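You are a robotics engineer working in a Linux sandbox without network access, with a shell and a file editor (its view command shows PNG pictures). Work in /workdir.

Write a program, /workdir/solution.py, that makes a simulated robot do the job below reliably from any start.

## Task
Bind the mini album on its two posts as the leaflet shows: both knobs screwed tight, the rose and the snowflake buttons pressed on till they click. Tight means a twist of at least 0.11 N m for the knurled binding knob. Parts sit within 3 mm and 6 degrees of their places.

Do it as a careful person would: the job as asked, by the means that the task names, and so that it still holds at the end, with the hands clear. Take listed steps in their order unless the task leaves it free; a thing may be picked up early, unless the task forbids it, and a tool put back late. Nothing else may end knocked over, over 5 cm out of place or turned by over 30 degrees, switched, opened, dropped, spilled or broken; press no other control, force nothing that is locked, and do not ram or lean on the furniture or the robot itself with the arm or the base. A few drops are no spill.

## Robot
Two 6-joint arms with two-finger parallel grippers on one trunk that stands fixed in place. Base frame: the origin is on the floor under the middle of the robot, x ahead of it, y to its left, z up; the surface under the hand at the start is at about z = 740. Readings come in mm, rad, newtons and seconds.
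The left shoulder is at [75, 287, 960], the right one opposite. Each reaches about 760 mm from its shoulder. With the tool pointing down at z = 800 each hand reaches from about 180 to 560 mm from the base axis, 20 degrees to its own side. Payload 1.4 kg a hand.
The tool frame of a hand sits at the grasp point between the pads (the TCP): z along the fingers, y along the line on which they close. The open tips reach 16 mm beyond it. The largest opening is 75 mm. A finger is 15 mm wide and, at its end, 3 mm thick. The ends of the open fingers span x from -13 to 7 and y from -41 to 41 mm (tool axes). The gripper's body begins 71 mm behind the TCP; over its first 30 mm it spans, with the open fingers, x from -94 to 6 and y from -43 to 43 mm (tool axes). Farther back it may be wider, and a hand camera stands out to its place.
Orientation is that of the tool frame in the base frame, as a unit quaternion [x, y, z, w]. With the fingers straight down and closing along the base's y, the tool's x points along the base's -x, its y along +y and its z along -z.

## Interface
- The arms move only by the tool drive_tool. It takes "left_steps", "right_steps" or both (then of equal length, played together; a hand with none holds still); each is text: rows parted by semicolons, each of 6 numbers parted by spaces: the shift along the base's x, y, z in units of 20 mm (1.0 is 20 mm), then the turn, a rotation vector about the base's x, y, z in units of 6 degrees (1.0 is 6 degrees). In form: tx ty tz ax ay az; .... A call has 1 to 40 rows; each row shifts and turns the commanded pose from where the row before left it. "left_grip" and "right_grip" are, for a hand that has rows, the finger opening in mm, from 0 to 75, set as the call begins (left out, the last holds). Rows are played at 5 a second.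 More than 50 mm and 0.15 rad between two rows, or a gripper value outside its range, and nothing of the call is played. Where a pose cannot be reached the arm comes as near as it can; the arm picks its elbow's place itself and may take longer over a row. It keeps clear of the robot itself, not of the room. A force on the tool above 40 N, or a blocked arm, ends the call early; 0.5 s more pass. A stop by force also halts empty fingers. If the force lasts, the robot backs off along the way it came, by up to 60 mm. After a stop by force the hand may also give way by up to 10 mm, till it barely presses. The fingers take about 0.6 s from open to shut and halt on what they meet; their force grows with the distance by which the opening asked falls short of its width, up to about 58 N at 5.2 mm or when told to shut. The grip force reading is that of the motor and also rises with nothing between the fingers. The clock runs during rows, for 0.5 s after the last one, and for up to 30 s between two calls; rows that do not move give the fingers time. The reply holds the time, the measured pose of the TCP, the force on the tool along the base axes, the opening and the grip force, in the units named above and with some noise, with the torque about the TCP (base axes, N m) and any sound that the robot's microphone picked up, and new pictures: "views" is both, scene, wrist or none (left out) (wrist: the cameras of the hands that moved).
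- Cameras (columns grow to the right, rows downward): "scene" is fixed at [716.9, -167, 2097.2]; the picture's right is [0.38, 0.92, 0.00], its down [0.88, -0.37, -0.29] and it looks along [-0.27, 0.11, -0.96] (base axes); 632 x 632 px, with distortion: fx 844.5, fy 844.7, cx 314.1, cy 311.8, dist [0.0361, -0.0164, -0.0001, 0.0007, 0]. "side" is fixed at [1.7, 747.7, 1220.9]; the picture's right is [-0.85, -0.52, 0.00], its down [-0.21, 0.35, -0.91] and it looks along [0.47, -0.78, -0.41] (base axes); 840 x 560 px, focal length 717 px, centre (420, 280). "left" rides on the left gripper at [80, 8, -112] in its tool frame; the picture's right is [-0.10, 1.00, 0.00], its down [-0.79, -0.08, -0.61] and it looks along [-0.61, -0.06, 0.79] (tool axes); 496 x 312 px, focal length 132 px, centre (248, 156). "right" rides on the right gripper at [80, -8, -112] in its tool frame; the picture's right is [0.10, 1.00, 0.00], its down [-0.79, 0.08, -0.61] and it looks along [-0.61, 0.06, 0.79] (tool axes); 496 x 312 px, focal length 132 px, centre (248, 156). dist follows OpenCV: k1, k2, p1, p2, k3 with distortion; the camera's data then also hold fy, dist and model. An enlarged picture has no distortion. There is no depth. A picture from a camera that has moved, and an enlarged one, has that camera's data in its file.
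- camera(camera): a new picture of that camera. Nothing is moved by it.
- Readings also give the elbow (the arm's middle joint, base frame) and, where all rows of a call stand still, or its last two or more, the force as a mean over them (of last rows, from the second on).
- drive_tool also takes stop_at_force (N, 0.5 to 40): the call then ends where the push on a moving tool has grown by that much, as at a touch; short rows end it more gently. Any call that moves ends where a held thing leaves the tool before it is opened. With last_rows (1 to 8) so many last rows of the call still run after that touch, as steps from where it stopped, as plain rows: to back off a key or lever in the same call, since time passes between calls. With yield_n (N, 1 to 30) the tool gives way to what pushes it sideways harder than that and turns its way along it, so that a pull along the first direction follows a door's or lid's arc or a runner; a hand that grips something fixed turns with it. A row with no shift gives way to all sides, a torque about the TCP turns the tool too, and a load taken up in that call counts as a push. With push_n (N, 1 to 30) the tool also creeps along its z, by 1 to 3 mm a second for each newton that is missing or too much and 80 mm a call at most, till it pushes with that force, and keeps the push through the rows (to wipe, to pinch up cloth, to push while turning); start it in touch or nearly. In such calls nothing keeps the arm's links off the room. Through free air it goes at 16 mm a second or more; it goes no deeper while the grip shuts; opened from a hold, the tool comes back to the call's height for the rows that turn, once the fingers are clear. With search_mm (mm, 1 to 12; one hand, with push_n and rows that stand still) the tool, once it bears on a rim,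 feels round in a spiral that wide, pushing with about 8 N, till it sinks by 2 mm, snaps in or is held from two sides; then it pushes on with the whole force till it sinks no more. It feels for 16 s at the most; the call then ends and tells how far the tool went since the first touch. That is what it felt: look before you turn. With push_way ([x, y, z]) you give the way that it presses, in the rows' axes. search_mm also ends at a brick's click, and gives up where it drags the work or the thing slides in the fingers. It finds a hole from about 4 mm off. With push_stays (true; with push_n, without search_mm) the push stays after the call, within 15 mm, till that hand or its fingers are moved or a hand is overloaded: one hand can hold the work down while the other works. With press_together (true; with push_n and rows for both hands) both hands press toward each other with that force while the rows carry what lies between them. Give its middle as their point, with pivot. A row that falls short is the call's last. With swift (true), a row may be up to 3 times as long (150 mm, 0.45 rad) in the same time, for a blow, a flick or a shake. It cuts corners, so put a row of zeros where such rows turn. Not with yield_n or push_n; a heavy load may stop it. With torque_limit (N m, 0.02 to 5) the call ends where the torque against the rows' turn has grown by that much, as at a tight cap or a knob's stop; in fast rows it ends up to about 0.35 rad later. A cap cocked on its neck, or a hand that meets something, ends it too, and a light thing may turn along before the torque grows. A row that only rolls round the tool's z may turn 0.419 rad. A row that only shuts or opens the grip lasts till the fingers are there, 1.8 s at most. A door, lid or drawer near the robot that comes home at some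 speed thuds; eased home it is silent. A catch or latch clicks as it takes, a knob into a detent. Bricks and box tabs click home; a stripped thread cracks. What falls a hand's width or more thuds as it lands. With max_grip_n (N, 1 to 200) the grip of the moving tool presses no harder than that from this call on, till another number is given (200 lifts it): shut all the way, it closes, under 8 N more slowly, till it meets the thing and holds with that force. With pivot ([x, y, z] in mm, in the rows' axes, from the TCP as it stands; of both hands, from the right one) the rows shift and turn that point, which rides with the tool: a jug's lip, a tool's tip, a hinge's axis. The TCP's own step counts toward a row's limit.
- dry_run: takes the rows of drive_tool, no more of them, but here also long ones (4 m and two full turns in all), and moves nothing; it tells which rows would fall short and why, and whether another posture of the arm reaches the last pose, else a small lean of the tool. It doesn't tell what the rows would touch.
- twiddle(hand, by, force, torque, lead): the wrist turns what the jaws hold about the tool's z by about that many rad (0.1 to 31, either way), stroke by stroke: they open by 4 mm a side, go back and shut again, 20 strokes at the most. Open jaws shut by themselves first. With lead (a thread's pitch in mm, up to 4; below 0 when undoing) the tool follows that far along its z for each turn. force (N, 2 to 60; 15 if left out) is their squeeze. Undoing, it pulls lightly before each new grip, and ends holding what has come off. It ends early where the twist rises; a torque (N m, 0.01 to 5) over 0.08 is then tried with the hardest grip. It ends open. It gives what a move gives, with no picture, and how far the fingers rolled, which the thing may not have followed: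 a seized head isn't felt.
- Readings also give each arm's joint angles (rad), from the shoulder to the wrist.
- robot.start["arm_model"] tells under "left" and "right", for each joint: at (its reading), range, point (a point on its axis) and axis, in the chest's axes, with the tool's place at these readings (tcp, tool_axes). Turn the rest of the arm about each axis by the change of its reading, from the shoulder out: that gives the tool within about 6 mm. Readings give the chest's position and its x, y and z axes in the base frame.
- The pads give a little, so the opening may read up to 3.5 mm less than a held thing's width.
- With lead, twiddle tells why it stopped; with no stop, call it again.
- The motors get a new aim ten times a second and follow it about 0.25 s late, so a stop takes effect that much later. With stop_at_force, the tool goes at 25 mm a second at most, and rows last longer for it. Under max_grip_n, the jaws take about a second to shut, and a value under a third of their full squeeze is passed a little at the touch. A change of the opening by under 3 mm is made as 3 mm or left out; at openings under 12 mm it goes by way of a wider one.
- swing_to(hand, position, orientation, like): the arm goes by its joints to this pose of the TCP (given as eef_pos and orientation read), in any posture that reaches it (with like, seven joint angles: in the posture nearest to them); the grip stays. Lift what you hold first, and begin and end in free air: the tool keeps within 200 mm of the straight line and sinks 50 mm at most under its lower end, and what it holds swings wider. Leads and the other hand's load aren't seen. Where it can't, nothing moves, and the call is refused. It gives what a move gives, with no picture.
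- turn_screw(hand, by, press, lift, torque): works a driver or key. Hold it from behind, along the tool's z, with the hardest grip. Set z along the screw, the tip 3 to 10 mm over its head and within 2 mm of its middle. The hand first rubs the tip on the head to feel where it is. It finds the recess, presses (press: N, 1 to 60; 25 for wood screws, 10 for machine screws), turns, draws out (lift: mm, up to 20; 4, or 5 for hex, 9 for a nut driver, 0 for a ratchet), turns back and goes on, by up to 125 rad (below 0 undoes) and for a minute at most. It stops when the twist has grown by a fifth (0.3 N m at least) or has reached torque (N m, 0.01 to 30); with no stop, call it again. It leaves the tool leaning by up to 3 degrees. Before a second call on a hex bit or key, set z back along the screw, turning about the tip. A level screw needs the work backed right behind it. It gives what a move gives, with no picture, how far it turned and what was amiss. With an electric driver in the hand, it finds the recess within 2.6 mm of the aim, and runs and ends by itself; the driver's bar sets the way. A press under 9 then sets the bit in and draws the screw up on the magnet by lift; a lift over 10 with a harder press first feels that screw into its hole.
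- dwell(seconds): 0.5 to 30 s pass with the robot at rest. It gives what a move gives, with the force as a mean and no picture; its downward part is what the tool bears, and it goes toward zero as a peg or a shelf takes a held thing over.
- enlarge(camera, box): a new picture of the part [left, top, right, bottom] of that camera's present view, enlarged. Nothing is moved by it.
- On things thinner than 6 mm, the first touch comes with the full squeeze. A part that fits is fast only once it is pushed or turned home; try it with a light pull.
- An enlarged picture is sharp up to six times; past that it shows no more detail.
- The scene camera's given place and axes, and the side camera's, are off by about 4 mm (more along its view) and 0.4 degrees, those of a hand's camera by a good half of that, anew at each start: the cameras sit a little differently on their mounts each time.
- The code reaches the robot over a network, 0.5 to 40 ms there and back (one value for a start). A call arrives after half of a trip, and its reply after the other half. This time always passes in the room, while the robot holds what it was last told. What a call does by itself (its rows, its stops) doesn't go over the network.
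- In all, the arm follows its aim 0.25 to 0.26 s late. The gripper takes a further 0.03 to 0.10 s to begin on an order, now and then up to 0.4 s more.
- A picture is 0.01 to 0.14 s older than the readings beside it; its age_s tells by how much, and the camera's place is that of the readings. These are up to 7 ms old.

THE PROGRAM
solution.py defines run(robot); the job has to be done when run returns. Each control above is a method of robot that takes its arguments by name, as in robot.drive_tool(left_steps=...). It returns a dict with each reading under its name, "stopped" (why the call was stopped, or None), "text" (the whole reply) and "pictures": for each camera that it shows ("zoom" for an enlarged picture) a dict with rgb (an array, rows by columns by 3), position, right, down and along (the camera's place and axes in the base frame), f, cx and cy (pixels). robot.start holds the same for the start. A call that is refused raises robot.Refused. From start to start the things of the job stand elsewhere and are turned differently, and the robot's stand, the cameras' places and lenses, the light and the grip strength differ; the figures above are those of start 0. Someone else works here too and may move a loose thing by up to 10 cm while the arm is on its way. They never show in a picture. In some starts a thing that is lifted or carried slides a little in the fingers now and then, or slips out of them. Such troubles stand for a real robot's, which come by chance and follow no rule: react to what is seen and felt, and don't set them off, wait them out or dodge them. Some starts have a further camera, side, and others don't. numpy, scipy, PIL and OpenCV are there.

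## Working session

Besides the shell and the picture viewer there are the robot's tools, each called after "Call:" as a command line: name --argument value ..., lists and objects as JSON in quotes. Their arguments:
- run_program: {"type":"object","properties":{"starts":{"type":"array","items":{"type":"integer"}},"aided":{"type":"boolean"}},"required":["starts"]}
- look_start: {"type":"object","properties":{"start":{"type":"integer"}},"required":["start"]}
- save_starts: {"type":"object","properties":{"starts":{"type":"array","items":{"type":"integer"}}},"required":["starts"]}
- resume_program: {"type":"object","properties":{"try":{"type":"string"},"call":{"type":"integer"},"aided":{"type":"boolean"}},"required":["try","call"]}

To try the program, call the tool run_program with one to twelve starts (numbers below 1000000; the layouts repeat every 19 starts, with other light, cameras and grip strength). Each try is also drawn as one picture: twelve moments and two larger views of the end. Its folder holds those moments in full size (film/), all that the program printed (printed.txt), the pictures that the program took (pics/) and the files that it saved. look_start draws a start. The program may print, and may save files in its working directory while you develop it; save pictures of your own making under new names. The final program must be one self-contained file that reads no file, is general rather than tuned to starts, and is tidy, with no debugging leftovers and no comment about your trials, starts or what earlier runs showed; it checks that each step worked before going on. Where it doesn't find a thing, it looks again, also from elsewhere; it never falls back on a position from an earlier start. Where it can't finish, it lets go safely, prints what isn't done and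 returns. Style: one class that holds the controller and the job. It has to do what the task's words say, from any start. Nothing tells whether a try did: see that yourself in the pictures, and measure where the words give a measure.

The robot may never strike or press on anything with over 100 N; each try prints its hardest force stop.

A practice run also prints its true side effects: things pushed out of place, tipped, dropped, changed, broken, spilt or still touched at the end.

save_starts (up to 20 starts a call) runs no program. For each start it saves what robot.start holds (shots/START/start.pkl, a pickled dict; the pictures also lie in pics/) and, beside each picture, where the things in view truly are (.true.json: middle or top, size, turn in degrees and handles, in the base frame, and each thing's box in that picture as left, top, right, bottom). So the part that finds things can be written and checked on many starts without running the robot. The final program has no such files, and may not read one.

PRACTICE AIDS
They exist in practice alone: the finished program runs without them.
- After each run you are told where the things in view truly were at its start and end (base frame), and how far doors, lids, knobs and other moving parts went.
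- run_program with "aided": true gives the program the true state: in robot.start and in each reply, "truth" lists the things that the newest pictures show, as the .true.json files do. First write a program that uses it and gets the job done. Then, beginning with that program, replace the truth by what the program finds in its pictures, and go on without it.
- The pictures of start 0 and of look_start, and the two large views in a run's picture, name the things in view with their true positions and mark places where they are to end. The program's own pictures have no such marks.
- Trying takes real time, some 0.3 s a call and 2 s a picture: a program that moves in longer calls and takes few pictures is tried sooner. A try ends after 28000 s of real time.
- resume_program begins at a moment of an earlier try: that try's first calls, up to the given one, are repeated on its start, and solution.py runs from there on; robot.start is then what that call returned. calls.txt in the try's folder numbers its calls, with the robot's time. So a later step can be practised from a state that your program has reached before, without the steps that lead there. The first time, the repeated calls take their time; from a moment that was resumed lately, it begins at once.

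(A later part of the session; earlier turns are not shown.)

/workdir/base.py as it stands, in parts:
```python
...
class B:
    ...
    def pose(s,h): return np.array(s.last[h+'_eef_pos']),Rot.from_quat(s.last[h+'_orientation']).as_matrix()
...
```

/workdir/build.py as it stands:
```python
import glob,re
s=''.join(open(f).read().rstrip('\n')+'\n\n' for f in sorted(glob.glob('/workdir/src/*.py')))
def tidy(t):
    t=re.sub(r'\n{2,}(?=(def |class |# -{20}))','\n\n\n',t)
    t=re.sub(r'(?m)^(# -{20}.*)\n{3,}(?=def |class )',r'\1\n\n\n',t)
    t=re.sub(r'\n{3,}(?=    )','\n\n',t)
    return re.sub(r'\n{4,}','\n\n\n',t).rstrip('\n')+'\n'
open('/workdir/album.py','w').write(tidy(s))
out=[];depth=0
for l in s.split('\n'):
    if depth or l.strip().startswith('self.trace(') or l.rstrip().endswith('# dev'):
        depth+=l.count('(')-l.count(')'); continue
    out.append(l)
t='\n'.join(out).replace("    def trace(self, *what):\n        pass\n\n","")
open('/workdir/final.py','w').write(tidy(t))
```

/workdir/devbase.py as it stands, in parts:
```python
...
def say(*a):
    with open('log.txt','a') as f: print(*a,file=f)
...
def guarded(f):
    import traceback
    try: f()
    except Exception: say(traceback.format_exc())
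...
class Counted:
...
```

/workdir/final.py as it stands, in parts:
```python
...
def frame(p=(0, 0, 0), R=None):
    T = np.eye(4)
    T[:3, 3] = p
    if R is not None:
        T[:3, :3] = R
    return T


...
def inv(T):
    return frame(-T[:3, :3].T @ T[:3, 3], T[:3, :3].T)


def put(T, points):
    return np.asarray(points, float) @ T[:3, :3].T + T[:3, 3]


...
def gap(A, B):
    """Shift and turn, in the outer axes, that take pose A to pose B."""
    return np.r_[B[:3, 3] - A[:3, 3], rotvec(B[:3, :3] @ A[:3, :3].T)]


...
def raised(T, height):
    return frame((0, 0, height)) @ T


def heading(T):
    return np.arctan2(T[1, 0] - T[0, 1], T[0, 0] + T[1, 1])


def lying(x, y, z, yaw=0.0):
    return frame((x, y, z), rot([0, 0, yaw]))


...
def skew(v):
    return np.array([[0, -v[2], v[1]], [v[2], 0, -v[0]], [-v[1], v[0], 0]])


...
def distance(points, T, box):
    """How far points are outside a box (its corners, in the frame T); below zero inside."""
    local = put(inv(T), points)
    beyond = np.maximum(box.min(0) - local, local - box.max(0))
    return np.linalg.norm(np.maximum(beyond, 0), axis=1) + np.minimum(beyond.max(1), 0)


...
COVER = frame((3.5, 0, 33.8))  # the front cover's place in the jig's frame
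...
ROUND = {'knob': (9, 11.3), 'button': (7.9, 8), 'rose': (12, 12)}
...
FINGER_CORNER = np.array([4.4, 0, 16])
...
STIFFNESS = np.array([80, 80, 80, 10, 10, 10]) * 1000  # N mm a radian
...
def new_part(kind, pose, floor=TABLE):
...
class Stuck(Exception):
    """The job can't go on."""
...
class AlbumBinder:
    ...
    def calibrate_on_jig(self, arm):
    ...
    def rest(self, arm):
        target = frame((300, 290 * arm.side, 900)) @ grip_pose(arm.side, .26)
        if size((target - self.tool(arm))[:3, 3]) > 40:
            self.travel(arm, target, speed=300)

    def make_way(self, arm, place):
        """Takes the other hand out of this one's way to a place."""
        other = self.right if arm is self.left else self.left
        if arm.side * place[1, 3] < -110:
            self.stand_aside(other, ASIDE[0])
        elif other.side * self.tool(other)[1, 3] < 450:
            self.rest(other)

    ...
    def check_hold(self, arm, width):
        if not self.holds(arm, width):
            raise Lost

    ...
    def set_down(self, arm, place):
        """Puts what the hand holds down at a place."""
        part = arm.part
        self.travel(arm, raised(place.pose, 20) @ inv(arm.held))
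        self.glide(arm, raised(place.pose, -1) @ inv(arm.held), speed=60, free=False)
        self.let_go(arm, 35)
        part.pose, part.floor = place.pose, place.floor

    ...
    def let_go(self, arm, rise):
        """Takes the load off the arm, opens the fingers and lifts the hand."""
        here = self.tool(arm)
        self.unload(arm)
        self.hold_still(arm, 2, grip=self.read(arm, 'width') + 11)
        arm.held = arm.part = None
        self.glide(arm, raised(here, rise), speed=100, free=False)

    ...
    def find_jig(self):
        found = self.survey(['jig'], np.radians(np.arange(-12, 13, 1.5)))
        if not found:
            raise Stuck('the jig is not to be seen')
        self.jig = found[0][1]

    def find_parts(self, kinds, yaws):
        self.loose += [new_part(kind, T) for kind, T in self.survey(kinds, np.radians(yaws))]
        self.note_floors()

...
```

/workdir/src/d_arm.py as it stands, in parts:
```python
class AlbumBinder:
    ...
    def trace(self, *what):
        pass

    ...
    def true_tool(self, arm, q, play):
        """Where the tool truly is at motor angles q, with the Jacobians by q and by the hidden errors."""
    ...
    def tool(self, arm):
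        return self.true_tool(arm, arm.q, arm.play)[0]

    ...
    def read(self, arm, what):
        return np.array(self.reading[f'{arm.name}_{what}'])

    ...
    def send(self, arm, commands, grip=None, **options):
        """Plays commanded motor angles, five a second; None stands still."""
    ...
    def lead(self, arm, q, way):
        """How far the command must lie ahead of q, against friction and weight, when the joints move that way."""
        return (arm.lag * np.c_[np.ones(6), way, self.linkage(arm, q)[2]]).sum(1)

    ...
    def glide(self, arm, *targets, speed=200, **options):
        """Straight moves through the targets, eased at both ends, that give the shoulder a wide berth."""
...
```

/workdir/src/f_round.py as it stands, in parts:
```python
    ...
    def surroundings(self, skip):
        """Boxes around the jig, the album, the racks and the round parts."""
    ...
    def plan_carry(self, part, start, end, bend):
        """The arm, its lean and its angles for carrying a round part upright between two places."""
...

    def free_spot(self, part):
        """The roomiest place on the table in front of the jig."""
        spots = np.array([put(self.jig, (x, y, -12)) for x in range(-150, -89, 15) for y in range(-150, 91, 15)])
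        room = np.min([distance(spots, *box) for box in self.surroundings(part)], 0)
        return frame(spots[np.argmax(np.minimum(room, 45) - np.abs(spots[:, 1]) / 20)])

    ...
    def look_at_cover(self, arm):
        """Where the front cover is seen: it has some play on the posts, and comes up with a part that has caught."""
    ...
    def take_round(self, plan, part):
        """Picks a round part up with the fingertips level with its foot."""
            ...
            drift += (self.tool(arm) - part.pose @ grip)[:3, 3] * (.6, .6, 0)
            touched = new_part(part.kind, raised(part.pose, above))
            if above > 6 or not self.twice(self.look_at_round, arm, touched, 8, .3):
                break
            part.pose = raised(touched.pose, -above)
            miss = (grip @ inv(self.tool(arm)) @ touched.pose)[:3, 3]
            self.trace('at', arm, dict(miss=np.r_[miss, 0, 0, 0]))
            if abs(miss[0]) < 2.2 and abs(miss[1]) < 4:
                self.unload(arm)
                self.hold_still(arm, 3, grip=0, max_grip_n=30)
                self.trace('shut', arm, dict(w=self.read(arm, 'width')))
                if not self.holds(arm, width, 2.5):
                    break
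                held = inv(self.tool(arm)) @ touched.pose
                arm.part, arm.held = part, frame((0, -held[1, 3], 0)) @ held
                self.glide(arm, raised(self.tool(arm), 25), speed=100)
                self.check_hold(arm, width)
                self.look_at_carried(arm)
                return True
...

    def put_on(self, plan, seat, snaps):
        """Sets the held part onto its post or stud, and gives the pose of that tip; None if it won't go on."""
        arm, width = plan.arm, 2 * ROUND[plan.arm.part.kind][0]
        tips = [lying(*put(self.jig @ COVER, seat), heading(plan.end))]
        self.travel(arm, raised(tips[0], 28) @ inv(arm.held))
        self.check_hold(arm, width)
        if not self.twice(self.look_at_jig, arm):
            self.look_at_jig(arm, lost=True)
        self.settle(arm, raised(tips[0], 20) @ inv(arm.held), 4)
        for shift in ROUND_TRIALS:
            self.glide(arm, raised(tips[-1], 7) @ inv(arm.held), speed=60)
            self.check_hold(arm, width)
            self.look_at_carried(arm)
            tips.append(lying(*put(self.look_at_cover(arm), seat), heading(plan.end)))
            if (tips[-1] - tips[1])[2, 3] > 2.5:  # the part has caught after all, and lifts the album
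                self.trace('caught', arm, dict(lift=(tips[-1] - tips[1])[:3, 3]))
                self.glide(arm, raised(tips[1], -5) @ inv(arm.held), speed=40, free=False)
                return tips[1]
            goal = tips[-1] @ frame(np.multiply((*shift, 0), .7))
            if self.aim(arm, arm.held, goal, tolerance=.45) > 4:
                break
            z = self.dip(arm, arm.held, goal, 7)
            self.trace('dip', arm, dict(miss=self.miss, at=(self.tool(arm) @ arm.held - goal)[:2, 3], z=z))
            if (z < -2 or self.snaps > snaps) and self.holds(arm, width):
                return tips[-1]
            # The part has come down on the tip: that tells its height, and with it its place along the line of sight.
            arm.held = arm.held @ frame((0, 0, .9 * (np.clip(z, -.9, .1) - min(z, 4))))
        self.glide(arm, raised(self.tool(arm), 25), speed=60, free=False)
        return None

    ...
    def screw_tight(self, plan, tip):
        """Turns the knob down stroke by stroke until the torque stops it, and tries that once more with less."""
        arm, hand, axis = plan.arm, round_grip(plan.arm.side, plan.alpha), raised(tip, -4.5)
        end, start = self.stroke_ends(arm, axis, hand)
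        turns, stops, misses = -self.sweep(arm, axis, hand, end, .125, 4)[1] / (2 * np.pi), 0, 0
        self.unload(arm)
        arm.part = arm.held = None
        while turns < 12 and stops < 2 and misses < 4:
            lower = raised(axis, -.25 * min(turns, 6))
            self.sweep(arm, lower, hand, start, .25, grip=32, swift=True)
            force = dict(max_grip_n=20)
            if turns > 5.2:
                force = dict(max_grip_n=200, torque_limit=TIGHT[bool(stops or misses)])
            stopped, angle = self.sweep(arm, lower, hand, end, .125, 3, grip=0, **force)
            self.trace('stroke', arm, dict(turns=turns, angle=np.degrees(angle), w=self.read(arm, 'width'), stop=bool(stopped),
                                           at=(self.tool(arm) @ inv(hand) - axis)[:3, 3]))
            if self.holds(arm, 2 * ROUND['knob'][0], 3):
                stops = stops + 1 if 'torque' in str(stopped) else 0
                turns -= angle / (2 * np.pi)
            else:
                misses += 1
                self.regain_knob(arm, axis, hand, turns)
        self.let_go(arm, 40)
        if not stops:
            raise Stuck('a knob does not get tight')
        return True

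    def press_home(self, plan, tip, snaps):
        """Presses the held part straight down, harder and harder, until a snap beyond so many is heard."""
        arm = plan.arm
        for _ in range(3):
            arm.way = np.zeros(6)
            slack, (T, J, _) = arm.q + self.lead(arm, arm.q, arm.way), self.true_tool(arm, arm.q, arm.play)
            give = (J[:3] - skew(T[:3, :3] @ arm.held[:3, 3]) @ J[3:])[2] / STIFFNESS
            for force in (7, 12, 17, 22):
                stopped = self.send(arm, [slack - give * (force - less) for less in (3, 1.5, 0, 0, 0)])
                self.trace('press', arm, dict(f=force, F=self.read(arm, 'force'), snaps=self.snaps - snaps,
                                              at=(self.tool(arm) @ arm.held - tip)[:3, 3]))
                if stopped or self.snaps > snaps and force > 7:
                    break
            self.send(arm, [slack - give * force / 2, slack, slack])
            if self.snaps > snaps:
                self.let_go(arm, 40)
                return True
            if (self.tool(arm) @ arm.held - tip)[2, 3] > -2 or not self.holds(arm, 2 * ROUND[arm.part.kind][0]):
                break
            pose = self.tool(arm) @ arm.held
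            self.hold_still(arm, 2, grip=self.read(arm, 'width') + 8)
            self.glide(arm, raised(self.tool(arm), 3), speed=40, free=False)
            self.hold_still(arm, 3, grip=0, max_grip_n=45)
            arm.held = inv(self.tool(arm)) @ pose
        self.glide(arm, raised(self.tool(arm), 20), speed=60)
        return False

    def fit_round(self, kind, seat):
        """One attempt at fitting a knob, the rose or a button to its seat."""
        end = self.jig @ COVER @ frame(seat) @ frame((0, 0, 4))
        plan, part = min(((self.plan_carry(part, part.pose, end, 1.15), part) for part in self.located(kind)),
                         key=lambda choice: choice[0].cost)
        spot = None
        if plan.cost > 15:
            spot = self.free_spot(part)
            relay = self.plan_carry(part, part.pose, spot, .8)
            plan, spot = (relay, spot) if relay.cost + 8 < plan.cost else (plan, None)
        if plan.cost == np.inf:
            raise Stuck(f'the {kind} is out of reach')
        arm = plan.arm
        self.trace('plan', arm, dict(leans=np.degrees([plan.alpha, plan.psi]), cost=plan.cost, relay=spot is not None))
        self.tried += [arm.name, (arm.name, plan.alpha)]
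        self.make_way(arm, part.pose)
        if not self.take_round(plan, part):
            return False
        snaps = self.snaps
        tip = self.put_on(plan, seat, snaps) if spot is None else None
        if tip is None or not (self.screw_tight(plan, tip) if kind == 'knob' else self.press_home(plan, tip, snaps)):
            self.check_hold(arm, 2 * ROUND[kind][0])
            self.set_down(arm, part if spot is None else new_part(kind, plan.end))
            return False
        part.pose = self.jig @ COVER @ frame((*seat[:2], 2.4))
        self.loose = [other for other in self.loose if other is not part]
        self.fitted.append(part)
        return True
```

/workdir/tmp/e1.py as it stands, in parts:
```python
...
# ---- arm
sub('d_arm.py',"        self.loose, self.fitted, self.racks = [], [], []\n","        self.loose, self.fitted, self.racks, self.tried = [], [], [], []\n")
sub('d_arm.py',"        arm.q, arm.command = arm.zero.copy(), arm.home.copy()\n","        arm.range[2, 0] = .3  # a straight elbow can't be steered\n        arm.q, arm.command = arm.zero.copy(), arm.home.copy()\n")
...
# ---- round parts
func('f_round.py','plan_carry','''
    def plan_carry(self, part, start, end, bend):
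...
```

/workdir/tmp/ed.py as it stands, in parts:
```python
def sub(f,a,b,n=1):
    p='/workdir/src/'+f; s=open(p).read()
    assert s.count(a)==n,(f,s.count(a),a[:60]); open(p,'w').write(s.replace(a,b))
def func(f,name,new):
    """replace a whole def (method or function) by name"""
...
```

View /workdir/tmp/m.png

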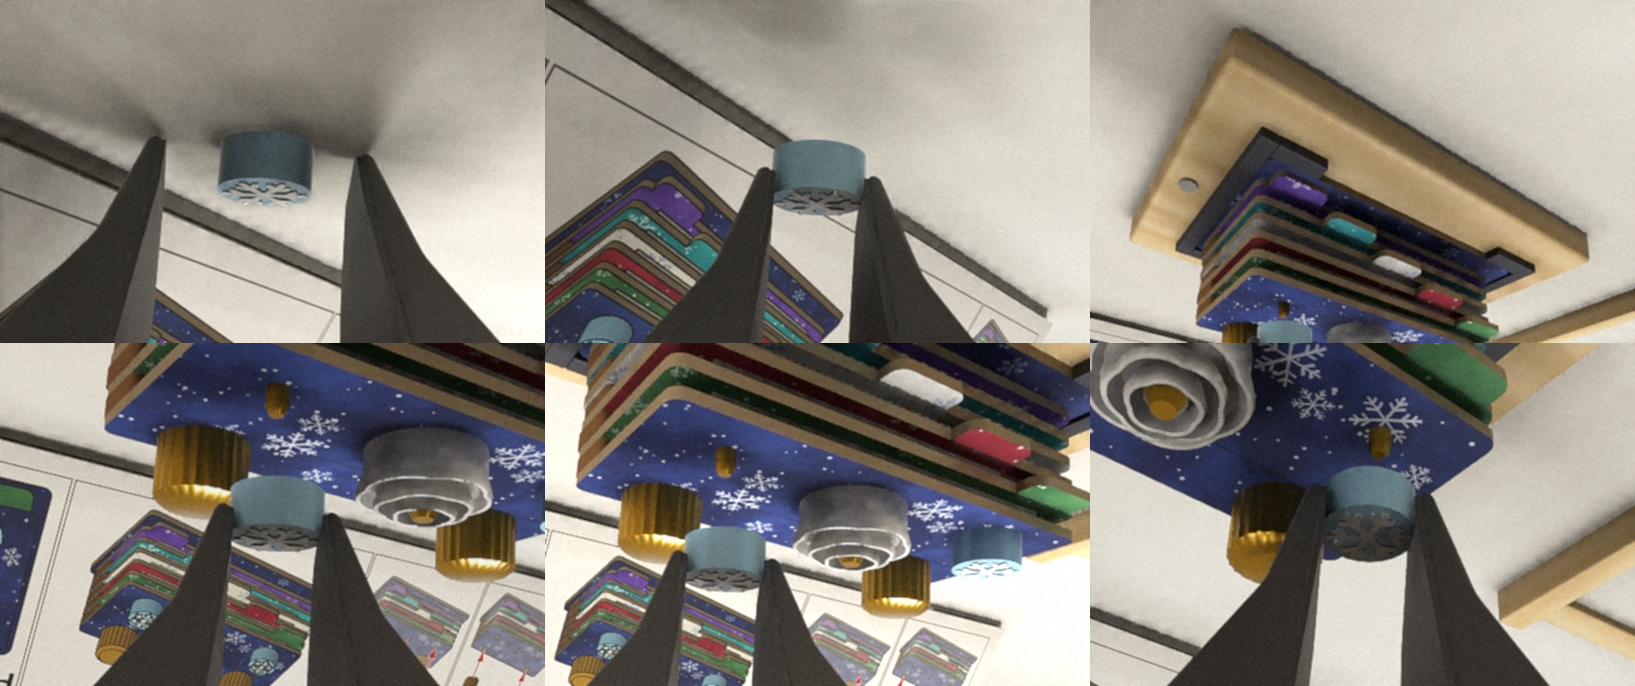

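```bash
cd /workdir && cat > tmp/rd3.py <<'E'
import glob,re,sys
rows=[]
for f in sorted(glob.glob('runs/03[0-8]_start*/log.txt')):
    t=open(f).read()
    for sec in t.split('===== ')[1:]:
        kind=sec.split()[0]
        if kind not in('knob','rose','button'): continue
        for att in sec.split('   plan ')[1:]:
            lean=re.search(r'leans=\[\s*([\d.]+)\s+(-?[\d.]+)',att)
            car=re.findall(r'carried \w+ ([\d.]+) (\d+) (.*)',att)
            dips=re.findall(r'dip .* z=(-?[\d.]+)',att)
            pr=re.findall(r'press f=(\d+).*snaps=(\d)',att)
            rows.append((float(lean[1]),f[5:17],kind,car[0][2][:22] if car else '',dips,' '.join(a+'*'*int(b) for a,b in pr),'relay=1' in att[:80]))
for r in sorted(rows,key=lambda r:-r[0]):
    if r[0]>=30 or len(r[4])>2 or r[5].count('7')>2 or r[5].startswith('7') and '*' not in r[5]: print(*r)
print(len(rows))
import collections; print(collections.Counter(r[5] for r in rows))
E
python tmp/rd3.py
```

```text
40.0 031_start75/ knob [ 1.3  -0.02 -0.    0. ['-3.99']  False
40.0 037_start76/ button  []  False
40.0 037_start77/ knob [-0.55 -0.02  0.    0. ['-3.31']  False
35.0 031_start62/ button [-0.41 -0.04  0.03 -0. ['0.63', '0.05', '-3.17'] 7 12* False
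35.0 037_start76/ button [-2.32 -0.07 -0.05 -0. ['0.49', '-2.72'] 7 12* False
35.0 037_start77/ knob  []  False
35.0 037_start78/ button  []  False
30.0 031_start74/ knob [ 0.24 -0.01 -0.   -0. ['-3.84']  False
30.0 031_start74/ button [-0.26 -0.13  0.    0. ['-0.11', '0.63', '-3.05'] 7 12* False
30.0 037_start112 knob [-6.36 -0.11 -0.   -0. ['1.22', '-0.2', '-4.01']  False
30.0 037_start112 button [ 0.77 -0.02  0.05  0. ['-3.47'] 7* 12* False
30.0 037_start123 button [-1.07  0.07  0.03  0. ['-0.13', '0.34', '0.39', '-0.11', '0.32', '-0.01', '-0.22', '0.1', '-0.02', '0.38', '-1.28', '0.32']  False
30.0 037_start77/ knob [ 0.42 -0.01  0.   -0. ['-3.32']  False
30.0 037_start77/ knob  []  False
30.0 037_start78/ knob [ 0.29  0.09 -0.   -0. ['-3.54']  False
30.0 037_start78/ button [ 0.55 -0.16 -0.05  0. ['-2.77'] 7* 12* False
30.0 037_start78/ button [-0.14 -0.15 -0.01  0. ['1.06', '-3.06'] 7 12* False
30.0 037_start83/ knob [ 0.12  0.09 -0.   -0. ['-3.37']  False
30.0 037_start83/ knob [ 0.87 -0.15  0.    0. ['-3.77']  False
30.0 037_start83/ rose [-1.66 -0.01 -0.04  0. ['-3.15'] 7 12* False
30.0 037_start90/ knob [ 0.44 -0.05 -0.   -0. ['-2.58']  False
25.0 031_start66/ button [-1.62  0.01 -0.04 -0. ['0.15', '0.55', '-3.4'] 7* 12* False
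25.0 037_start88/ knob [-2.53 -0.07  0.   -0. ['-1.28', '1.4', '0.4', '-0.67', '-0.58', '-0.07', '0.68', '-0.03', '-3.13']  False
20.0 031_start66/ button [ 0.01 -0.02 -0.01 -0. ['0.04', '0.46', '-3.6'] 7 12* False
20.0 031_start73/ button [ 0.88  0.02 -0.   -0. ['0.36', '0.24', '-3.49'] 7* 12* False
20.0 037_start126 knob [ 0.74  0.1  -0.01 -0. ['0.63', '-0.09', '-3.41']  False
20.0 037_start76/ knob [ 0.44  0.06  0.    0. ['-1.01', '-1.81', '-3.06']  False
20.0 037_start90/ rose [ 0.56 -0.09 -0.02 -0. ['0.33', '0.3', '-3.23'] 7* 12* False
99
Counter({'': 53, '7 12*': 23, '7* 12*': 23})
```

```bash
cd /workdir && python - <<'E'
import sys; sys.path.insert(0,'/workdir/tmp')
from ed import *
func('d_arm.py','unload','''
    def pressing(self, arm, point, forces):
        """Commands under which a point of the resting tool presses straight down with these forces."""
        arm.way = np.zeros(6)
        T, J, _ = self.true_tool(arm, arm.q, arm.play)
        give = (J[:3] - skew(T[:3, :3] @ point) @ J[3:])[2] / STIFFNESS
        return arm.q + self.lead(arm, arm.q, arm.way) - np.outer(forces, give)

    def unload(self, arm, force=0):
        """Commands the arm to where it is, so that it presses on nothing, or only down with its fingertips."""
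        self.send(arm, self.pressing(arm, FINGER_CORNER, [force, force]))
''')
f='f_round.py'
sub(f,"""                self.unload(arm)
                self.hold_still(arm, 3, grip=0, max_grip_n=30)
""","""                self.unload(arm, 2)
                self.hold_still(arm, 3, grip=0, max_grip_n=30)
""")
func(f,'press_home','''
    def press_home(self, plan, seat, tip, snaps):
        """Presses the held part straight down, harder and harder, until a snap beyond so many is heard."""
        arm = plan.arm
        commands = self.pressing(arm, arm.held[:3, 3], range(23))
        for force in (7, 12, 17, 22):
            stopped = self.send(arm, commands[[force - 3, force - 1, force, force, force]])
            self.trace('press', arm, dict(f=force, F=self.read(arm, 'force'), snaps=self.snaps - snaps,
                                          at=(self.tool(arm) @ arm.held - tip)[:3, 3]))
            if stopped or self.snaps > snaps and force > 7:
                break
        self.send(arm, commands[[force // 2, 0, 0]])
        if self.snaps == snaps:
            self.glide(arm, raised(tip, 7) @ inv(arm.held), speed=60, free=False)
            if not self.has_caught(arm, self.seat_tip(plan, seat), tip):
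                self.glide(arm, raised(self.tool(arm), 20), speed=60)
                return False
        self.let_go(arm, 40)
        return True
''')
sub(f,"""    def put_on(self, plan, seat, snaps):""",'''    def seat_tip(self, plan, seat):
        return lying(*put(self.look_at_cover(plan.arm), seat), heading(plan.end))

    def has_caught(self, arm, tip, before):
        """Whether the album has come up with the held part; if so, it is set down again."""
        caught = (tip - before)[2, 3] > 2.5
        if caught:
            self.trace('caught', arm, dict(lift=(tip - before)[:3, 3]))
            self.glide(arm, raised(before, -5) @ inv(arm.held), speed=40, free=False)
        return caught

    def put_on(self, plan, seat, snaps):''')
sub(f,"""            tips.append(lying(*put(self.look_at_cover(arm), seat), heading(plan.end)))
            if (tips[-1] - tips[1])[2, 3] > 2.5:  # the part has caught after all, and lifts the album
                self.trace('caught', arm, dict(lift=(tips[-1] - tips[1])[:3, 3]))
                self.glide(arm, raised(tips[1], -5) @ inv(arm.held), speed=40, free=False)
                return tips[1]
""","""            tips.append(self.seat_tip(plan, seat))
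            if self.has_caught(arm, tips[-1], tips[1]):
                return tips[1]
""")
sub(f,"""        spot = None
        if plan.cost > 15:
            spot = self.free_spot(part)
            relay = self.plan_carry(part, part.pose, spot, .8)
            plan, spot = (relay, spot) if relay.cost + 8 < plan.cost else (plan, None)
        if plan.cost == np.inf:
""","""        relay = plan.cost > 2 and self.plan_relay(part, end, plan.cost)
        plan = relay or plan
        if plan.cost == np.inf:
""")
sub(f,"relay=spot is not None))","relay=bool(relay)))")
sub(f,"""        tip = self.put_on(plan, seat, snaps) if spot is None else None
        if tip is None or not (self.screw_tight(plan, tip) if kind == 'knob' else self.press_home(plan, tip, snaps)):
            self.check_hold(arm, 2 * ROUND[kind][0])
            self.set_down(arm, part if spot is None else new_part(kind, plan.end))
            return False
""","""        tip = None if relay else self.put_on(plan, seat, snaps)
        if tip is not None and kind == 'knob':
            self.screw_tight(plan, tip)
        elif tip is None or not self.press_home(plan, seat, tip, snaps):
            self.check_hold(arm, 2 * ROUND[kind][0])
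            self.set_down(arm, new_part(kind, plan.end) if relay else part)
            return False
""")
sub(f,"""            raise Stuck('a knob does not get tight')
        return True
""","""            raise Stuck('a knob does not get tight')
""")
func(f,'free_spot','''
    def plan_relay(self, part, end, cost):
        """A plan for first moving the part to the roomiest place in front of the jig, if that eases the rest."""
        spots = np.array([put(self.jig, (x, y, -12)) for x in range(-150, -89, 15) for y in range(-150, 91, 15)])
        room = np.min([distance(spots, *box) for box in self.surroundings(part)], 0)
        spot = frame(spots[np.argmax(np.minimum(room, 45) - np.abs(spots[:, 1]) / 20)])
        if self.plan_carry(part, spot, end, 1.15).cost + 2 < cost:
            relay = self.plan_carry(part, part.pose, spot, .8)
            return relay if relay.cost < cost + 1 else None
        return None
''')
E
python build.py; grep -n "free_spot\|unload" final.py
cat > tmp/t_shut.py <<'E'
import sys; sys.path.insert(0,'/workdir')
from devbase import *
cv2.setNumThreads(1)
class X(Full):
    F=None
    def unload(s,arm,force=0):
        if not force: return super().unload(arm)
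        s.a=s.tool(arm); super().unload(arm,s.F); s.b=s.tool(arm)
    def hold_still(s,arm,rows=1,**o):
        r=super().hold_still(arm,rows,**o)
        if o.get('grip')==0:
            R=s.cur.pose[:3,:3]; tip=frame(FINGER_CORNER)
            say('SHUT',s.cur.kind,'F',s.F,'lean',round(np.degrees(s.al)),'unload',gap(s.a@tip,s.b@tip)[:3]@R,'shut',gap(s.b@tip,s.tool(arm)@tip)[:3]@R)
        return r
    def go(s):
        s.find_jig()
        for arm in (s.right,s.left): s.calibrate_on_jig(arm)
        s.find_parts(['knob','button','rose','spacer'],np.arange(-30,31,3))
        s.racks=[new_part(p.kind,p.pose,p.floor) for p in s.loose if p.kind not in ROUND]
        for part in [p for p in s.loose if p.kind in ROUND]:
            end=s.jig@COVER@frame((0,0,12)); t=time.process_time()
            plan=s.plan_carry(part,part.pose,end,1.15); r=plan.cost>2 and s.plan_relay(part,end,plan.cost)
            say('PLAN',part.kind,part.pose[:2,3],plan.cost,plan.cost<99 and np.degrees(plan.alpha),'relay',r and (r.cost,np.degrees(r.alpha),r.end[:2,3]),'cpu',time.process_time()-t)
        parts=sorted([p for p in s.loose if p.kind in ROUND],key=lambda p:-p.pose[0,3])[:2]
        for i in range(6):
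            for j,part in enumerate(parts):
                s.tried=[]; s.F=(0,2,3.5)[(i+j)%3]; s.cur=part
                plan=s.plan_carry(part,part.pose,s.jig@COVER@frame((0,0,12)),1.15)
                if plan.cost>20: continue
                s.al=plan.alpha
                try:
                    s.make_way(plan.arm,part.pose)
                    if s.take_round(plan,part):
                        arm=plan.arm
                        s.glide(arm,raised(part.pose,-1)@inv(arm.held),speed=60,free=False); s.let_go(arm,35)
                    else: say('FAILED')
                except (Lost,Blocked): say('LOST')
def run(robot): guarded(X(Counted(robot)).go)
E
cp tmp/t_shut.py solution.py
```

```text
775:    def unload(self, arm, force=0):
1170:        self.unload(arm)
1354:                self.unload(arm, 2)
1438:        self.unload(arm)
```

Call:
run_program --starts '[209,208,211,203]'

```text
start 209: the program ran to its end; ended at 411 s after 247 calls; force stops 0; side effects: none; picture: runs/041_start209/film.png
truly, at the start (base frame, mm): purple album page middle [407.0, 263.0, 755.0], turned -84.0 degrees; spacer strip middle [403.0, -206.0, 754.0], turned -110.0 degrees; teal album page middle [500.0, 128.0, 755.0], turned -89.0 degrees; spacer strip middle [446.0, -223.0, 754.0], turned -113.0 degrees; white album page middle [328.0, 116.0, 755.0], turned -85.0 degrees; spacer strip middle [489.0, -240.0, 754.0], turned -111.0 degrees; red album page middle [493.0, 270.0, 755.0], turned -87.0 degrees; spacer strip middle [532.0, -256.0, 754.0], turned -109.0 degrees; green album page middle [322.0, 256.0, 755.0], turned -83.0 degrees; spacer strip middle [574.0, -273.0, 754.0], turned -112.0 degrees; album front cover middle [417.0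, 122.0, 756.0], turned -88.0 degrees; knurled binding knob middle [327.0, -149.0, 747.0], turned -83.0 degrees; knurled binding knob middle [343.0, -311.0, 747.0], turned -51.0 degrees; paper rose middle [405.0, -123.0, 747.0], turned -93.0 degrees; snowflake button middle [616.0, -42.0, 744.0], turned -57.0 degrees; snowflake button middle [399.0, -69.0, 744.0], turned -17.0 degrees
truly, at the end (base frame, mm): purple album page middle [407.0, 263.0, 755.0], turned -84.0 degrees; spacer strip middle [403.0, -206.0, 754.0], turned -110.0 degrees; teal album page middle [500.0, 128.0, 755.0], turned -89.0 degrees; spacer strip middle [446.0, -223.0, 754.0], turned -113.0 degrees; white album page middle [328.0, 116.0, 755.0], turned -85.0 degrees; spacer strip middle [489.0, -240.0, 754.0], turned -111.0 degrees; red album page middle [493.0, 270.0, 755.0], turned -87.0 degrees; spacer strip middle [532.0, -256.0, 754.0], turned -109.0 degrees; green album page middle [322.0, 256.0, 755.0], turned -83.0 degrees; spacer strip middle [574.0, -273.0, 754.0], turned -112.0 degrees; album front cover middle [417.0, 122.0, 756.0], turned -88.0 degrees; knurled binding knob middle [327.0, -149.0, 747.0], turned -83.0 degrees; knurled binding knob middle [343.0, -311.0, 747.0], turned -51.0 degrees; paper rose middle [407.0, -123.0, 747.0], turned -93.0 degrees; snowflake button middle [628.0, -38.0, 744.0], turned -55.0 degrees; snowflake button middle [399.0, -69.0, 744.0], turned -17.0 degrees

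start 208: the program ran to its end; ended at 451 s after 234 calls; force stops 0; side effects: none; picture: runs/041_start208/film.png
truly, at the start (base frame, mm): purple album page middle [370.0, 316.0, 755.0], turned -87.0 degrees; spacer strip middle [371.0, -172.0, 754.0], turned -82.0 degrees; teal album page middle [491.0, 162.0, 755.0], turned -85.0 degrees; spacer strip middle [416.0, -166.0, 754.0], turned -85.0 degrees; white album page middle [320.0, 137.0, 755.0], turned -81.0 degrees; spacer strip middle [462.0, -161.0, 754.0], turned -83.0 degrees; red album page middle [456.0, 318.0, 755.0], turned -90.0 degrees; spacer strip middle [508.0, -155.0, 754.0], turned -81.0 degrees; green album page middle [284.0, 315.0, 755.0], turned -86.0 degrees; spacer strip middle [553.0, -150.0, 754.0], turned -84.0 degrees; album front cover middle [409.0, 150.0, 756.0], turned -84.0 degrees; knurled binding knob middle [671.0, -237.0, 747.0], turned -50.0 degrees; knurled binding knob middle [486.0, -254.0, 747.0], turned 49.0 degrees; paper rose middle [395.0, -294.0, 747.0], turned -42.0 degrees; snowflake button middle [522.0, 5.0, 744.0], turned 81.0 degrees; snowflake button middle [263.0, -86.0, 744.0], turned -56.0 degrees
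truly, at the end (base frame, mm): purple album page middle [370.0, 316.0, 755.0], turned -87.0 degrees; spacer strip middle [371.0, -172.0, 754.0], turned -82.0 degrees; teal album page middle [491.0, 162.0, 755.0], turned -85.0 degrees; spacer strip middle [416.0, -166.0, 754.0], turned -85.0 degrees; white album page middle [320.0, 137.0, 755.0], turned -81.0 degrees; spacer strip middle [462.0, -161.0, 754.0], turned -83.0 degrees; red album page middle [456.0, 318.0, 755.0], turned -90.0 degrees; spacer strip middle [508.0, -155.0, 754.0], turned -81.0 degrees; green album page middle [284.0, 315.0, 755.0], turned -86.0 degrees; spacer strip middle [553.0, -150.0, 754.0], turned -84.0 degrees; album front cover middle [409.0, 150.0, 756.0], turned -84.0 degrees; knurled binding knob middle [669.0, -234.0, 747.0], turned -50.0 degrees; knurled binding knob middle [486.0, -254.0, 747.0], turned 49.0 degrees; paper rose middle [395.0, -294.0, 747.0], turned -42.0 degrees; snowflake button middle [520.0, 2.0, 744.0], turned 76.0 degrees; snowflake button middle [263.0, -86.0, 744.0], turned -56.0 degrees

start 211: the program ran to its end; ended at 491 s after 297 calls; force stops 0; side effects: none; picture: runs/041_start211/film.png
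truly, at the start (base frame, mm): purple album page middle [491.0, 361.0, 755.0], turned -87.0 degrees; spacer strip middle [375.0, -120.0, 754.0], turned -85.0 degrees; teal album page middle [480.0, 225.0, 755.0], turned -86.0 degrees; spacer strip middle [421.0, -117.0, 754.0], turned -88.0 degrees; white album page middle [310.0, 203.0, 755.0], turned -82.0 degrees; spacer strip middle [467.0, -114.0, 754.0], turned -86.0 degrees; red album page middle [577.0, 363.0, 755.0], turned -90.0 degrees; spacer strip middle [513.0, -111.0, 754.0], turned -84.0 degrees; green album page middle [405.0, 359.0, 755.0], turned -86.0 degrees; spacer strip middle [559.0, -108.0, 754.0], turned -87.0 degrees; album front cover middle [398.0, 214.0, 756.0], turned -85.0 degrees; knurled binding knob middle [337.0, 78.0, 747.0], turned 76.0 degrees; knurled binding knob middle [371.0, -261.0, 747.0], turned 156.0 degrees; paper rose middle [316.0, -210.0, 747.0], turned 98.0 degrees; snowflake button middle [452.0, -245.0, 744.0], turned 10.0 degrees; snowflake button middle [631.0, -195.0, 744.0], turned -98.0 degrees
truly, at the end (base frame, mm): purple album page middle [491.0, 361.0, 755.0], turned -87.0 degrees; spacer strip middle [375.0, -120.0, 754.0], turned -85.0 degrees; teal album page middle [480.0, 225.0, 755.0], turned -86.0 degrees; spacer strip middle [421.0, -117.0, 754.0], turned -88.0 degrees; white album page middle [310.0, 203.0, 755.0], turned -82.0 degrees; spacer strip middle [467.0, -114.0, 754.0], turned -86.0 degrees; red album page middle [577.0, 363.0, 755.0], turned -90.0 degrees; spacer strip middle [513.0, -111.0, 754.0], turned -84.0 degrees; green album page middle [405.0, 359.0, 755.0], turned -86.0 degrees; spacer strip middle [559.0, -108.0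, 754.0], turned -87.0 degrees; album front cover middle [398.0, 214.0, 756.0], turned -85.0 degrees; knurled binding knob middle [337.0, 78.0, 747.0], turned 76.0 degrees; knurled binding knob middle [371.0, -261.0, 747.0], turned 156.0 degrees; paper rose middle [316.0, -210.0, 747.0], turned 98.0 degrees; snowflake button middle [462.0, -242.0, 744.0], turned 14.0 degrees; snowflake button middle [640.0, -195.0, 744.0], turned -95.0 degrees

start 203: the program ran to its end; ended at 424 s after 259 calls; force stops 0; side effects: none; picture: runs/041_start203/film.png
truly, at the start (base frame, mm): purple album page middle [454.0, 347.0, 755.0], turned -85.0 degrees; spacer strip middle [415.0, -125.0, 754.0], turned -89.0 degrees; teal album page middle [564.0, 221.0, 755.0], turned -88.0 degrees; spacer strip middle [461.0, -125.0, 754.0], turned -92.0 degrees; white album page middle [393.0, 206.0, 755.0], turned -84.0 degrees; spacer strip middle [507.0, -125.0, 754.0], turned -90.0 degrees; red album page middle [540.0, 353.0, 755.0], turned -88.0 degrees; spacer strip middle [553.0, -125.0, 754.0], turned -88.0 degrees; green album page middle [368.0, 342.0, 755.0], turned -84.0 degrees; spacer strip middle [599.0, -125.0, 754.0], turned -91.0 degrees; album front cover middle [482.0, 214.0, 756.0], turned -87.0 degrees; knurled binding knob middle [379.0, 4.0, 747.0], turned -52.0 degrees; knurled binding knob middle [458.0, -241.0, 747.0], turned -46.0 degrees; paper rose middle [578.0, 1.0, 747.0], turned 176.0 degrees; snowflake button middle [311.0, -195.0, 744.0], turned 122.0 degrees; snowflake button middle [352.0, -133.0, 744.0], turned -171.0 degrees
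truly, at the end (base frame, mm): purple album page middle [454.0, 347.0, 755.0], turned -85.0 degrees; spacer strip middle [415.0, -125.0, 754.0], turned -89.0 degrees; teal album page middle [564.0, 221.0, 755.0], turned -88.0 degrees; spacer strip middle [461.0, -125.0, 754.0], turned -92.0 degrees; white album page middle [393.0, 206.0, 755.0], turned -84.0 degrees; spacer strip middle [507.0, -125.0, 754.0], turned -90.0 degrees; red album page middle [540.0, 353.0, 755.0], turned -88.0 degrees; spacer strip middle [553.0, -125.0, 754.0], turned -88.0 degrees; green album page middle [368.0, 342.0, 755.0], turned -84.0 degrees; spacer strip middle [599.0, -125.0, 754.0], turned -91.0 degrees; album front cover middle [482.0, 214.0, 756.0], turned -87.0 degrees; knurled binding knob middle [379.0, 4.0, 747.0], turned -52.0 degrees; knurled binding knob middle [447.0, -238.0, 747.0], turned -45.0 degrees; paper rose middle [584.0, -2.0, 747.0], turned 174.0 degrees; snowflake button middle [311.0, -195.0, 744.0], turned 122.0 degrees; snowflake button middle [352.0, -133.0, 744.0], turned -171.0 degrees
```

```bash
cd /workdir && for s in 209 208 211 203; do echo == $s; grep -h "PLAN\|SHUT\|carried\|FAILED\|LOST\|Trace\|Error" runs/041_start$s/log.txt | sed 's/  */ /g' | awk '/SHUT/{printf "\n%s", $0; next} /carried/{printf " | car %s %s %s %s", $4,$5,$6,$7; next} {printf "\n%s",$0}'; echo; done
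```

```text
== 209

PLAN knob [ 342. -141.] 3.0194999214497045e-05 20.0 relay False cpu 0.0667929849999993
PLAN knob [ 359. -302.] 3.0194999214497045e-05 20.0 relay False cpu 0.07102512999999888
PLAN button [415. -61.] 3.0194999214497045e-05 20.0 relay False cpu 0.0652707370000023
PLAN button [633. -34.] 8.27163309339939 40.0 relay (np.float64(8.27163309339939), np.float64(40.0), array([352., -1.])) cpu 9.038018349000001
PLAN rose [ 420. -114.] 3.0194999214497045e-05 20.0 relay False cpu 0.051736163999997586
SHUT button F 0 lean 40 unload [0.35 0.25 0.36] shut [ 0.13 -0. 0.07] | car 1.00 26 [ 1.86
SHUT rose F 2 lean 20 unload [0.07 0.03 0.17] shut [ 0.07 -0.35 -0.12] | car 1.00 10 [ 0.37
SHUT button F 2 lean 40 unload [ 0.1 -0.37 0.2 ] shut [-0.22 -1.5 -0.28] | car 1.00 18 [ 1.33
SHUT rose F 3.5 lean 20 unload [-0.1 0.05 0.14] shut [-0.34 -0.79 -0.1 ] | car 1.00 12 [ 0.4
SHUT button F 3.5 lean 40 unload [-1.04 -0.23 -0.56] shut [-1. -1.42 -0.2 ] | car 0.92 15 [-3.01 -0.29
SHUT rose F 0 lean 20 unload [1.08 0.03 0.55] shut [0.05 0.43 0.02] | car 0.98 13 [ 0.28
SHUT button F 0 lean 40 unload [ 0.32 -0.22 0.44] shut [-0.6 0.01 -0.41] | car 0.90 19 [ 0.16
SHUT rose F 2 lean 20 unload [-1.13 -0.24 -0.03] shut [-0.01 -0.47 -0.09] | car 0.97 11 [ 0.19
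FAILED
SHUT rose F 3.5 lean 20 unload [-0.18 -0.46 0.14] shut [-0.27 -0.34 -0.07] | car 1.00 10 [ 0.04
SHUT button F 3.5 lean 40 unload [-0.8 -0.84 -1.05] shut [ 0.04 -2.68 -0.51] | car 0.85 12 [-5.51 0.36
SHUT rose F 0 lean 20 unload [ 0.16 -0.06 0.25] shut [1.48 0.35 0.23] | car 0.98 13 [ 0.95
== 208

PLAN knob [ 483. -261.] 3.0194999214497045e-05 20.0 relay False cpu 0.04730978300000288
PLAN knob [ 667. -244.] 9.074651192616528 40.0 relay (np.float64(9.074651192616528), np.float64(40.0), array([283., 5.])) cpu 14.009169380000003
PLAN button [259. -91.] 3.0194999214497045e-05 20.0 relay False cpu 0.1208192220000015
PLAN button [519. 0.] 3.0194999214497045e-05 20.0 relay False cpu 0.34679416400000207
PLAN rose [ 390. -300.] 3.0194999214497045e-05 20.0 relay False cpu 0.04331600600000485
SHUT knob F 0 lean 40 unload [ 0.83 -0.39 0.89] shut [ 0.08 0.39 -0.9 ] | car 0.89 14 [ 1.51
SHUT button F 2 lean 20 unload [-0.12 0.34 0.21] shut [-0.71 0.17 -0.05] | car 1.00 27 [-0.23 0.08
SHUT knob F 2 lean 40 unload [-0.19 0.67 0.16] shut [-0.26 -0.76 0.18] | car 0.90 12 [ 1.46
SHUT button F 3.5 lean 20 unload [-0.21 0.37 -0.24] shut [-1.03 -0.52 -0.92] | car 1.00 20 [-1.95 0.25
FAILED
SHUT button F 0 lean 20 unload [-0.44 0.2 -0.07] shut [-1.03 -0.17 0.41] | car 0.98 21 [-1.54 0.1
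LOST
SHUT button F 2 lean 20 unload [-0.41 -0.08 -0.41] shut [-0.49 0.17 -0.44] | car 1.00 22 [-1.81 0.21
SHUT knob F 2 lean 40 unload [-0.23 0.5 -0.45] shut [-0.67 0.25 -0.47] | car 0.91 11 [-3.24 -0.26
SHUT button F 3.5 lean 20 unload [-0.8 0.13 -0.69] shut [0.05 0. 0.08] | car 1.00 25 [-1.04 0.16
SHUT knob F 3.5 lean 40 unload [-0.5 -0.21 -0.1 ] shut [-0.47 -1.05 -0.37] | car 0.86 12 [-1.37 -0.12
SHUT button F 0 lean 20 unload [-0.65 0.03 -0.59] shut [-1.52 -0.55 -0.16] | car 0.98 22 [-3.02 0.21
== 211

PLAN knob [334. 73.] 3.0194999214497045e-05 20.0 relay False cpu 0.4294477929999978
PLAN knob [ 365. -263.] 1.2389602454537758 29.999999999999996 relay False cpu 2.5432566670000014
PLAN button [ 447. -250.] 1.2389602454537758 29.999999999999996 relay False cpu 2.6738764689999996
PLAN button [ 624. -201.] 2.491846981336044 29.999999999999996 relay (np.float64(2.295673410250037), np.float64(29.999999999999996), array([332., 7.])) cpu 6.0053011550000015
PLAN rose [ 312. -212.] 0.2578985559752664 25.0 relay False cpu 0.7593193740000004
SHUT button F 0 lean 30 unload [-0.23 -0.05 0.86] shut [0.66 0.11 0.25] | car 1.00 32 [ 2.26
SHUT button F 2 lean 30 unload [-0.23 -0.17 0.01] shut [-0.4 -1.02 -0.12] | car 1.00 19 [-0.27 0.05
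SHUT button F 2 lean 30 unload [-0.05 -0.12 -0.21] shut [-2.08 -0.35 -0.31] | car 1.00 18 [-1.7 -0.14
SHUT button F 3.5 lean 30 unload [-0.64 -0.05 0.01] shut [-0.18 -0.8 -0.1 ] | car 0.96 19 [-0.71 0.08
SHUT button F 3.5 lean 30 unload [-0.49 -0.46 0.01] shut [-1.23 -1.22 -0.59] | car 0.98 16 [-1.94 -0.01
SHUT button F 0 lean 30 unload [0.44 0.18 0.28] shut [ 0.03 -0.32 -0.07] | car 1.00 27 [ 0.84
SHUT button F 0 lean 30 unload [0.48 0.7 0.06] shut [-0.15 0.1 0.05] | car 1.00 24 [ 0.67
SHUT button F 2 lean 30 unload [-0.26 -0.22 -0.04] shut [-0.46 -1.07 -0.09] | car 1.00 22 [-0.32 -0.01
SHUT button F 2 lean 30 unload [-0.44 -0.11 -0.29] shut [-1.15 -0.36 -0.25] | car 1.00 19 [-1.19 0.07
SHUT button F 3.5 lean 30 unload [-0.59 0.08 -0.23] shut [-0.76 -1.58 -0.23] | car 1.00 21 [-1.1 -0.03
SHUT button F 3.5 lean 30 unload [-0.98 -0.07 0.13] shut [-0.58 -0.78 -0.4 ] | car 1.00 19 [-1.21 -0.29
SHUT button F 0 lean 30 unload [ 0.25 -0.13 0.03] shut [0.11 0.26 0.09] | car 1.00 24 [ 0.35
== 203

PLAN knob [390. -5.] 3.0194999214497045e-05 20.0 relay False cpu 0.4281966749999988
PLAN knob [ 471. -252.] 0.9074996015949048 25.0 relay False cpu 2.216532929000003
PLAN button [ 364. -143.] 3.0194999214497045e-05 20.0 relay False cpu 0.464879818
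PLAN button [ 322. -206.] 3.0194999214497045e-05 20.0 relay False cpu 0.4915691680000016
PLAN rose [591. -7.] 1.0427866743677687 29.999999999999996 relay False cpu 2.335311074
SHUT rose F 0 lean 30 unload [0.09 0.16 0.67] shut [-0.09 -0.17 -0.15] | car 1.00 22 [ 1.4
SHUT knob F 2 lean 25 unload [-0.17 -0.01 0.23] shut [-0.02 -0.34 -0. ] | car 1.00 10 [ 0.37
SHUT rose F 2 lean 30 unload [-0.52 -0.25 0.39] shut [-0.03 0.14 -0.02] | car 1.00 18 [ 0.69
SHUT knob F 3.5 lean 25 unload [-0.7 -0.3 0.18] shut [ 0.14 0.03 -0.02] | car 1.00 11 [-0.06 0.03
SHUT rose F 3.5 lean 30 unload [-0.7 -0.31 -0.33] shut [-0.7 0.14 -0.34] | car 0.83 12 [-2.09 -0.11
SHUT knob F 0 lean 25 unload [ 0.07 -0.33 0.38] shut [ 0.69 -0.11 0.31] | car 1.00 11 [ 0.86
SHUT rose F 0 lean 30 unload [-0.28 0.12 0.41] shut [0.75 0.39 1.41] | car 0.94 15 [-1. 0.02
SHUT knob F 2 lean 25 unload [-0.59 -0.35 0.22] shut [ 0.03 -0.08 0.22] | car 1.00 11 [ 0.4
SHUT rose F 2 lean 30 unload [-0.5 -0.18 0.22] shut [-0.42 -0.22 -0.2 ] | car 1.00 15 [-0.45 0.01
SHUT knob F 3.5 lean 25 unload [-0.16 -0.09 0.2 ] shut [-0.51 -0.07 -0.02] | car 1.00 11 [ 0.29
SHUT rose F 3.5 lean 30 unload [-0.88 -0.16 -0.37] shut [-0.9 -0.14 0.08] | car 0.93 14 [-1.28 -0.07
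SHUT knob F 0 lean 25 unload [ 0.03 -0.3 0.39] shut [0.83 0.22 0.16] | car 1.00 13 [ 0.29
```

```bash
cd /workdir && grep -B14 "FAILED\|LOST" runs/041_start209/log.txt runs/041_start208/log.txt | cut -d/ -f2- | sed 's/  */ /g' | cut -c10-140
```

```text
209/log.txt-[50] button right 0.97 21 [ 1.07 0.04 -0.48 -0. 0. -0. ]
209/log.txt- touch miss=[ 4.72 0.65 0.92 0.4 -0.89 -0.19]
209/log.txt-[51] button right 0.95 17 [-3.72 -0.26 -0.16 -0. 0. 0. ]
209/log.txt- at miss=[-8. 2.36 0. 0. 0. 0. ]
209/log.txt- touch miss=[ 5.22 1.65 2.18 0.42 -0.99 -0.03]
209/log.txt-[52] button right 0.81 13 [-3.47 -0.06 -0.06 -0. 0. 0. ]
209/log.txt- at miss=[-6.38 0.6 -0.04 0. 0. 0. ]
209/log.txt- touch miss=[ 0.59 1.14 1.26 0.14 -0.32 0.09]
209/log.txt-[53] button right 0.98 24 [ 3.75 -0.06 -0.13 -0. -0. -0. ]
209/log.txt- at miss=[ 6.47 -2.41 -0.09 0. 0. 0. ]
209/log.txt- touch miss=[ 4.38 1.17 2.85 0.32 -1.1 -0.06]
209/log.txt-[54] button right 0.58 11 [-7.84 0.78 0. 0. 0. 0. ]
209/log.txt-[55] button right 0.67 10 [-6.19 0.98 -0.02 0. 0. -0. ]
209/log.txt- at miss=[-8.21 2.53 0.11 0. 0. 0. ]
209/log.txt:FAILED

208/log.txt-[30] button left 0.96 22 [-0.21 -0.15 0.1 -0. -0. 0. ]
208/log.txt- at miss=[-0.62 -0.84 -0.01 0. 0. 0. ]
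208/log.txt-SHUT button F 3.5 lean 20 unload [-0.21 0.37 -0.24] shut [-1.03 -0.52 -0.92]
208/log.txt- shut w=14.6
208/log.txt-[31] carried left 1.00 20 [-1.95 0.25 -0.04 0. 0. 0. ]
208/log.txt-[32] knob right 1.00 22 [ 1.69 5.07 0.85 -0. -0. 0. ]
208/log.txt-[33] knob right 1.00 22 [-1.16 -3.69 1.37 -0. -0. -0. ]
208/log.txt- touch miss=[ 3.67 -0.41 0.62 0.1 -0.65 -0.02]
208/log.txt-[34] knob right 0.89 15 [-1.13 -0.93 -0.06 -0. -0. 0. ]
208/log.txt- at miss=[-4.06 1.59 -0.04 0. 0. 0. ]
208/log.txt- touch miss=[ 1.23 -0.43 0.07 -0.37 -0.31 0.11]
208/log.txt-[35] knob right 0.93 20 [ 1.67 0.54 0.09 -0. -0. -0. ]
208/log.txt- at miss=[ 2.57 0.24 -0.01 0. 0. 0. ]
208/log.txt- touch miss=[ 4.23 1.51 8.49 0.1 -1.13 0.09]
208/log.txt:FAILED
208/log.txt-[36] button left 1.00 43 [-1.05 0.52 0.16 -0. -0. 0. ]
208/log.txt-[37] button left 0.99 34 [ 0.56 -2.82 0.16 0. -0. 0. ]
208/log.txt- touch miss=[-1.08 -1.12 -0.63 -0.32 -0.07 -0.2 ]
208/log.txt-[38] button left 0.90 19 [ 1.61 0.17 0.02 0. -0. 0. ]
208/log.txt- at miss=[ 1.83 1.79 -0.02 0. 0. 0. ]
208/log.txt-SHUT button F 0 lean 20 unload [-0.44 0.2 -0.07] shut [-1.03 -0.17 0.41]
208/log.txt- shut w=14.6
208/log.txt-[39] carried left 0.98 21 [-1.54 0.1 0.02 -0.01 -0.01 -0. ]
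208/log.txt-EVENT t=293 ['right hand out of reach, approached as far as the arm can: row 14 (row 14: the arm is stretched; short by
208/log.txt:LOST
```

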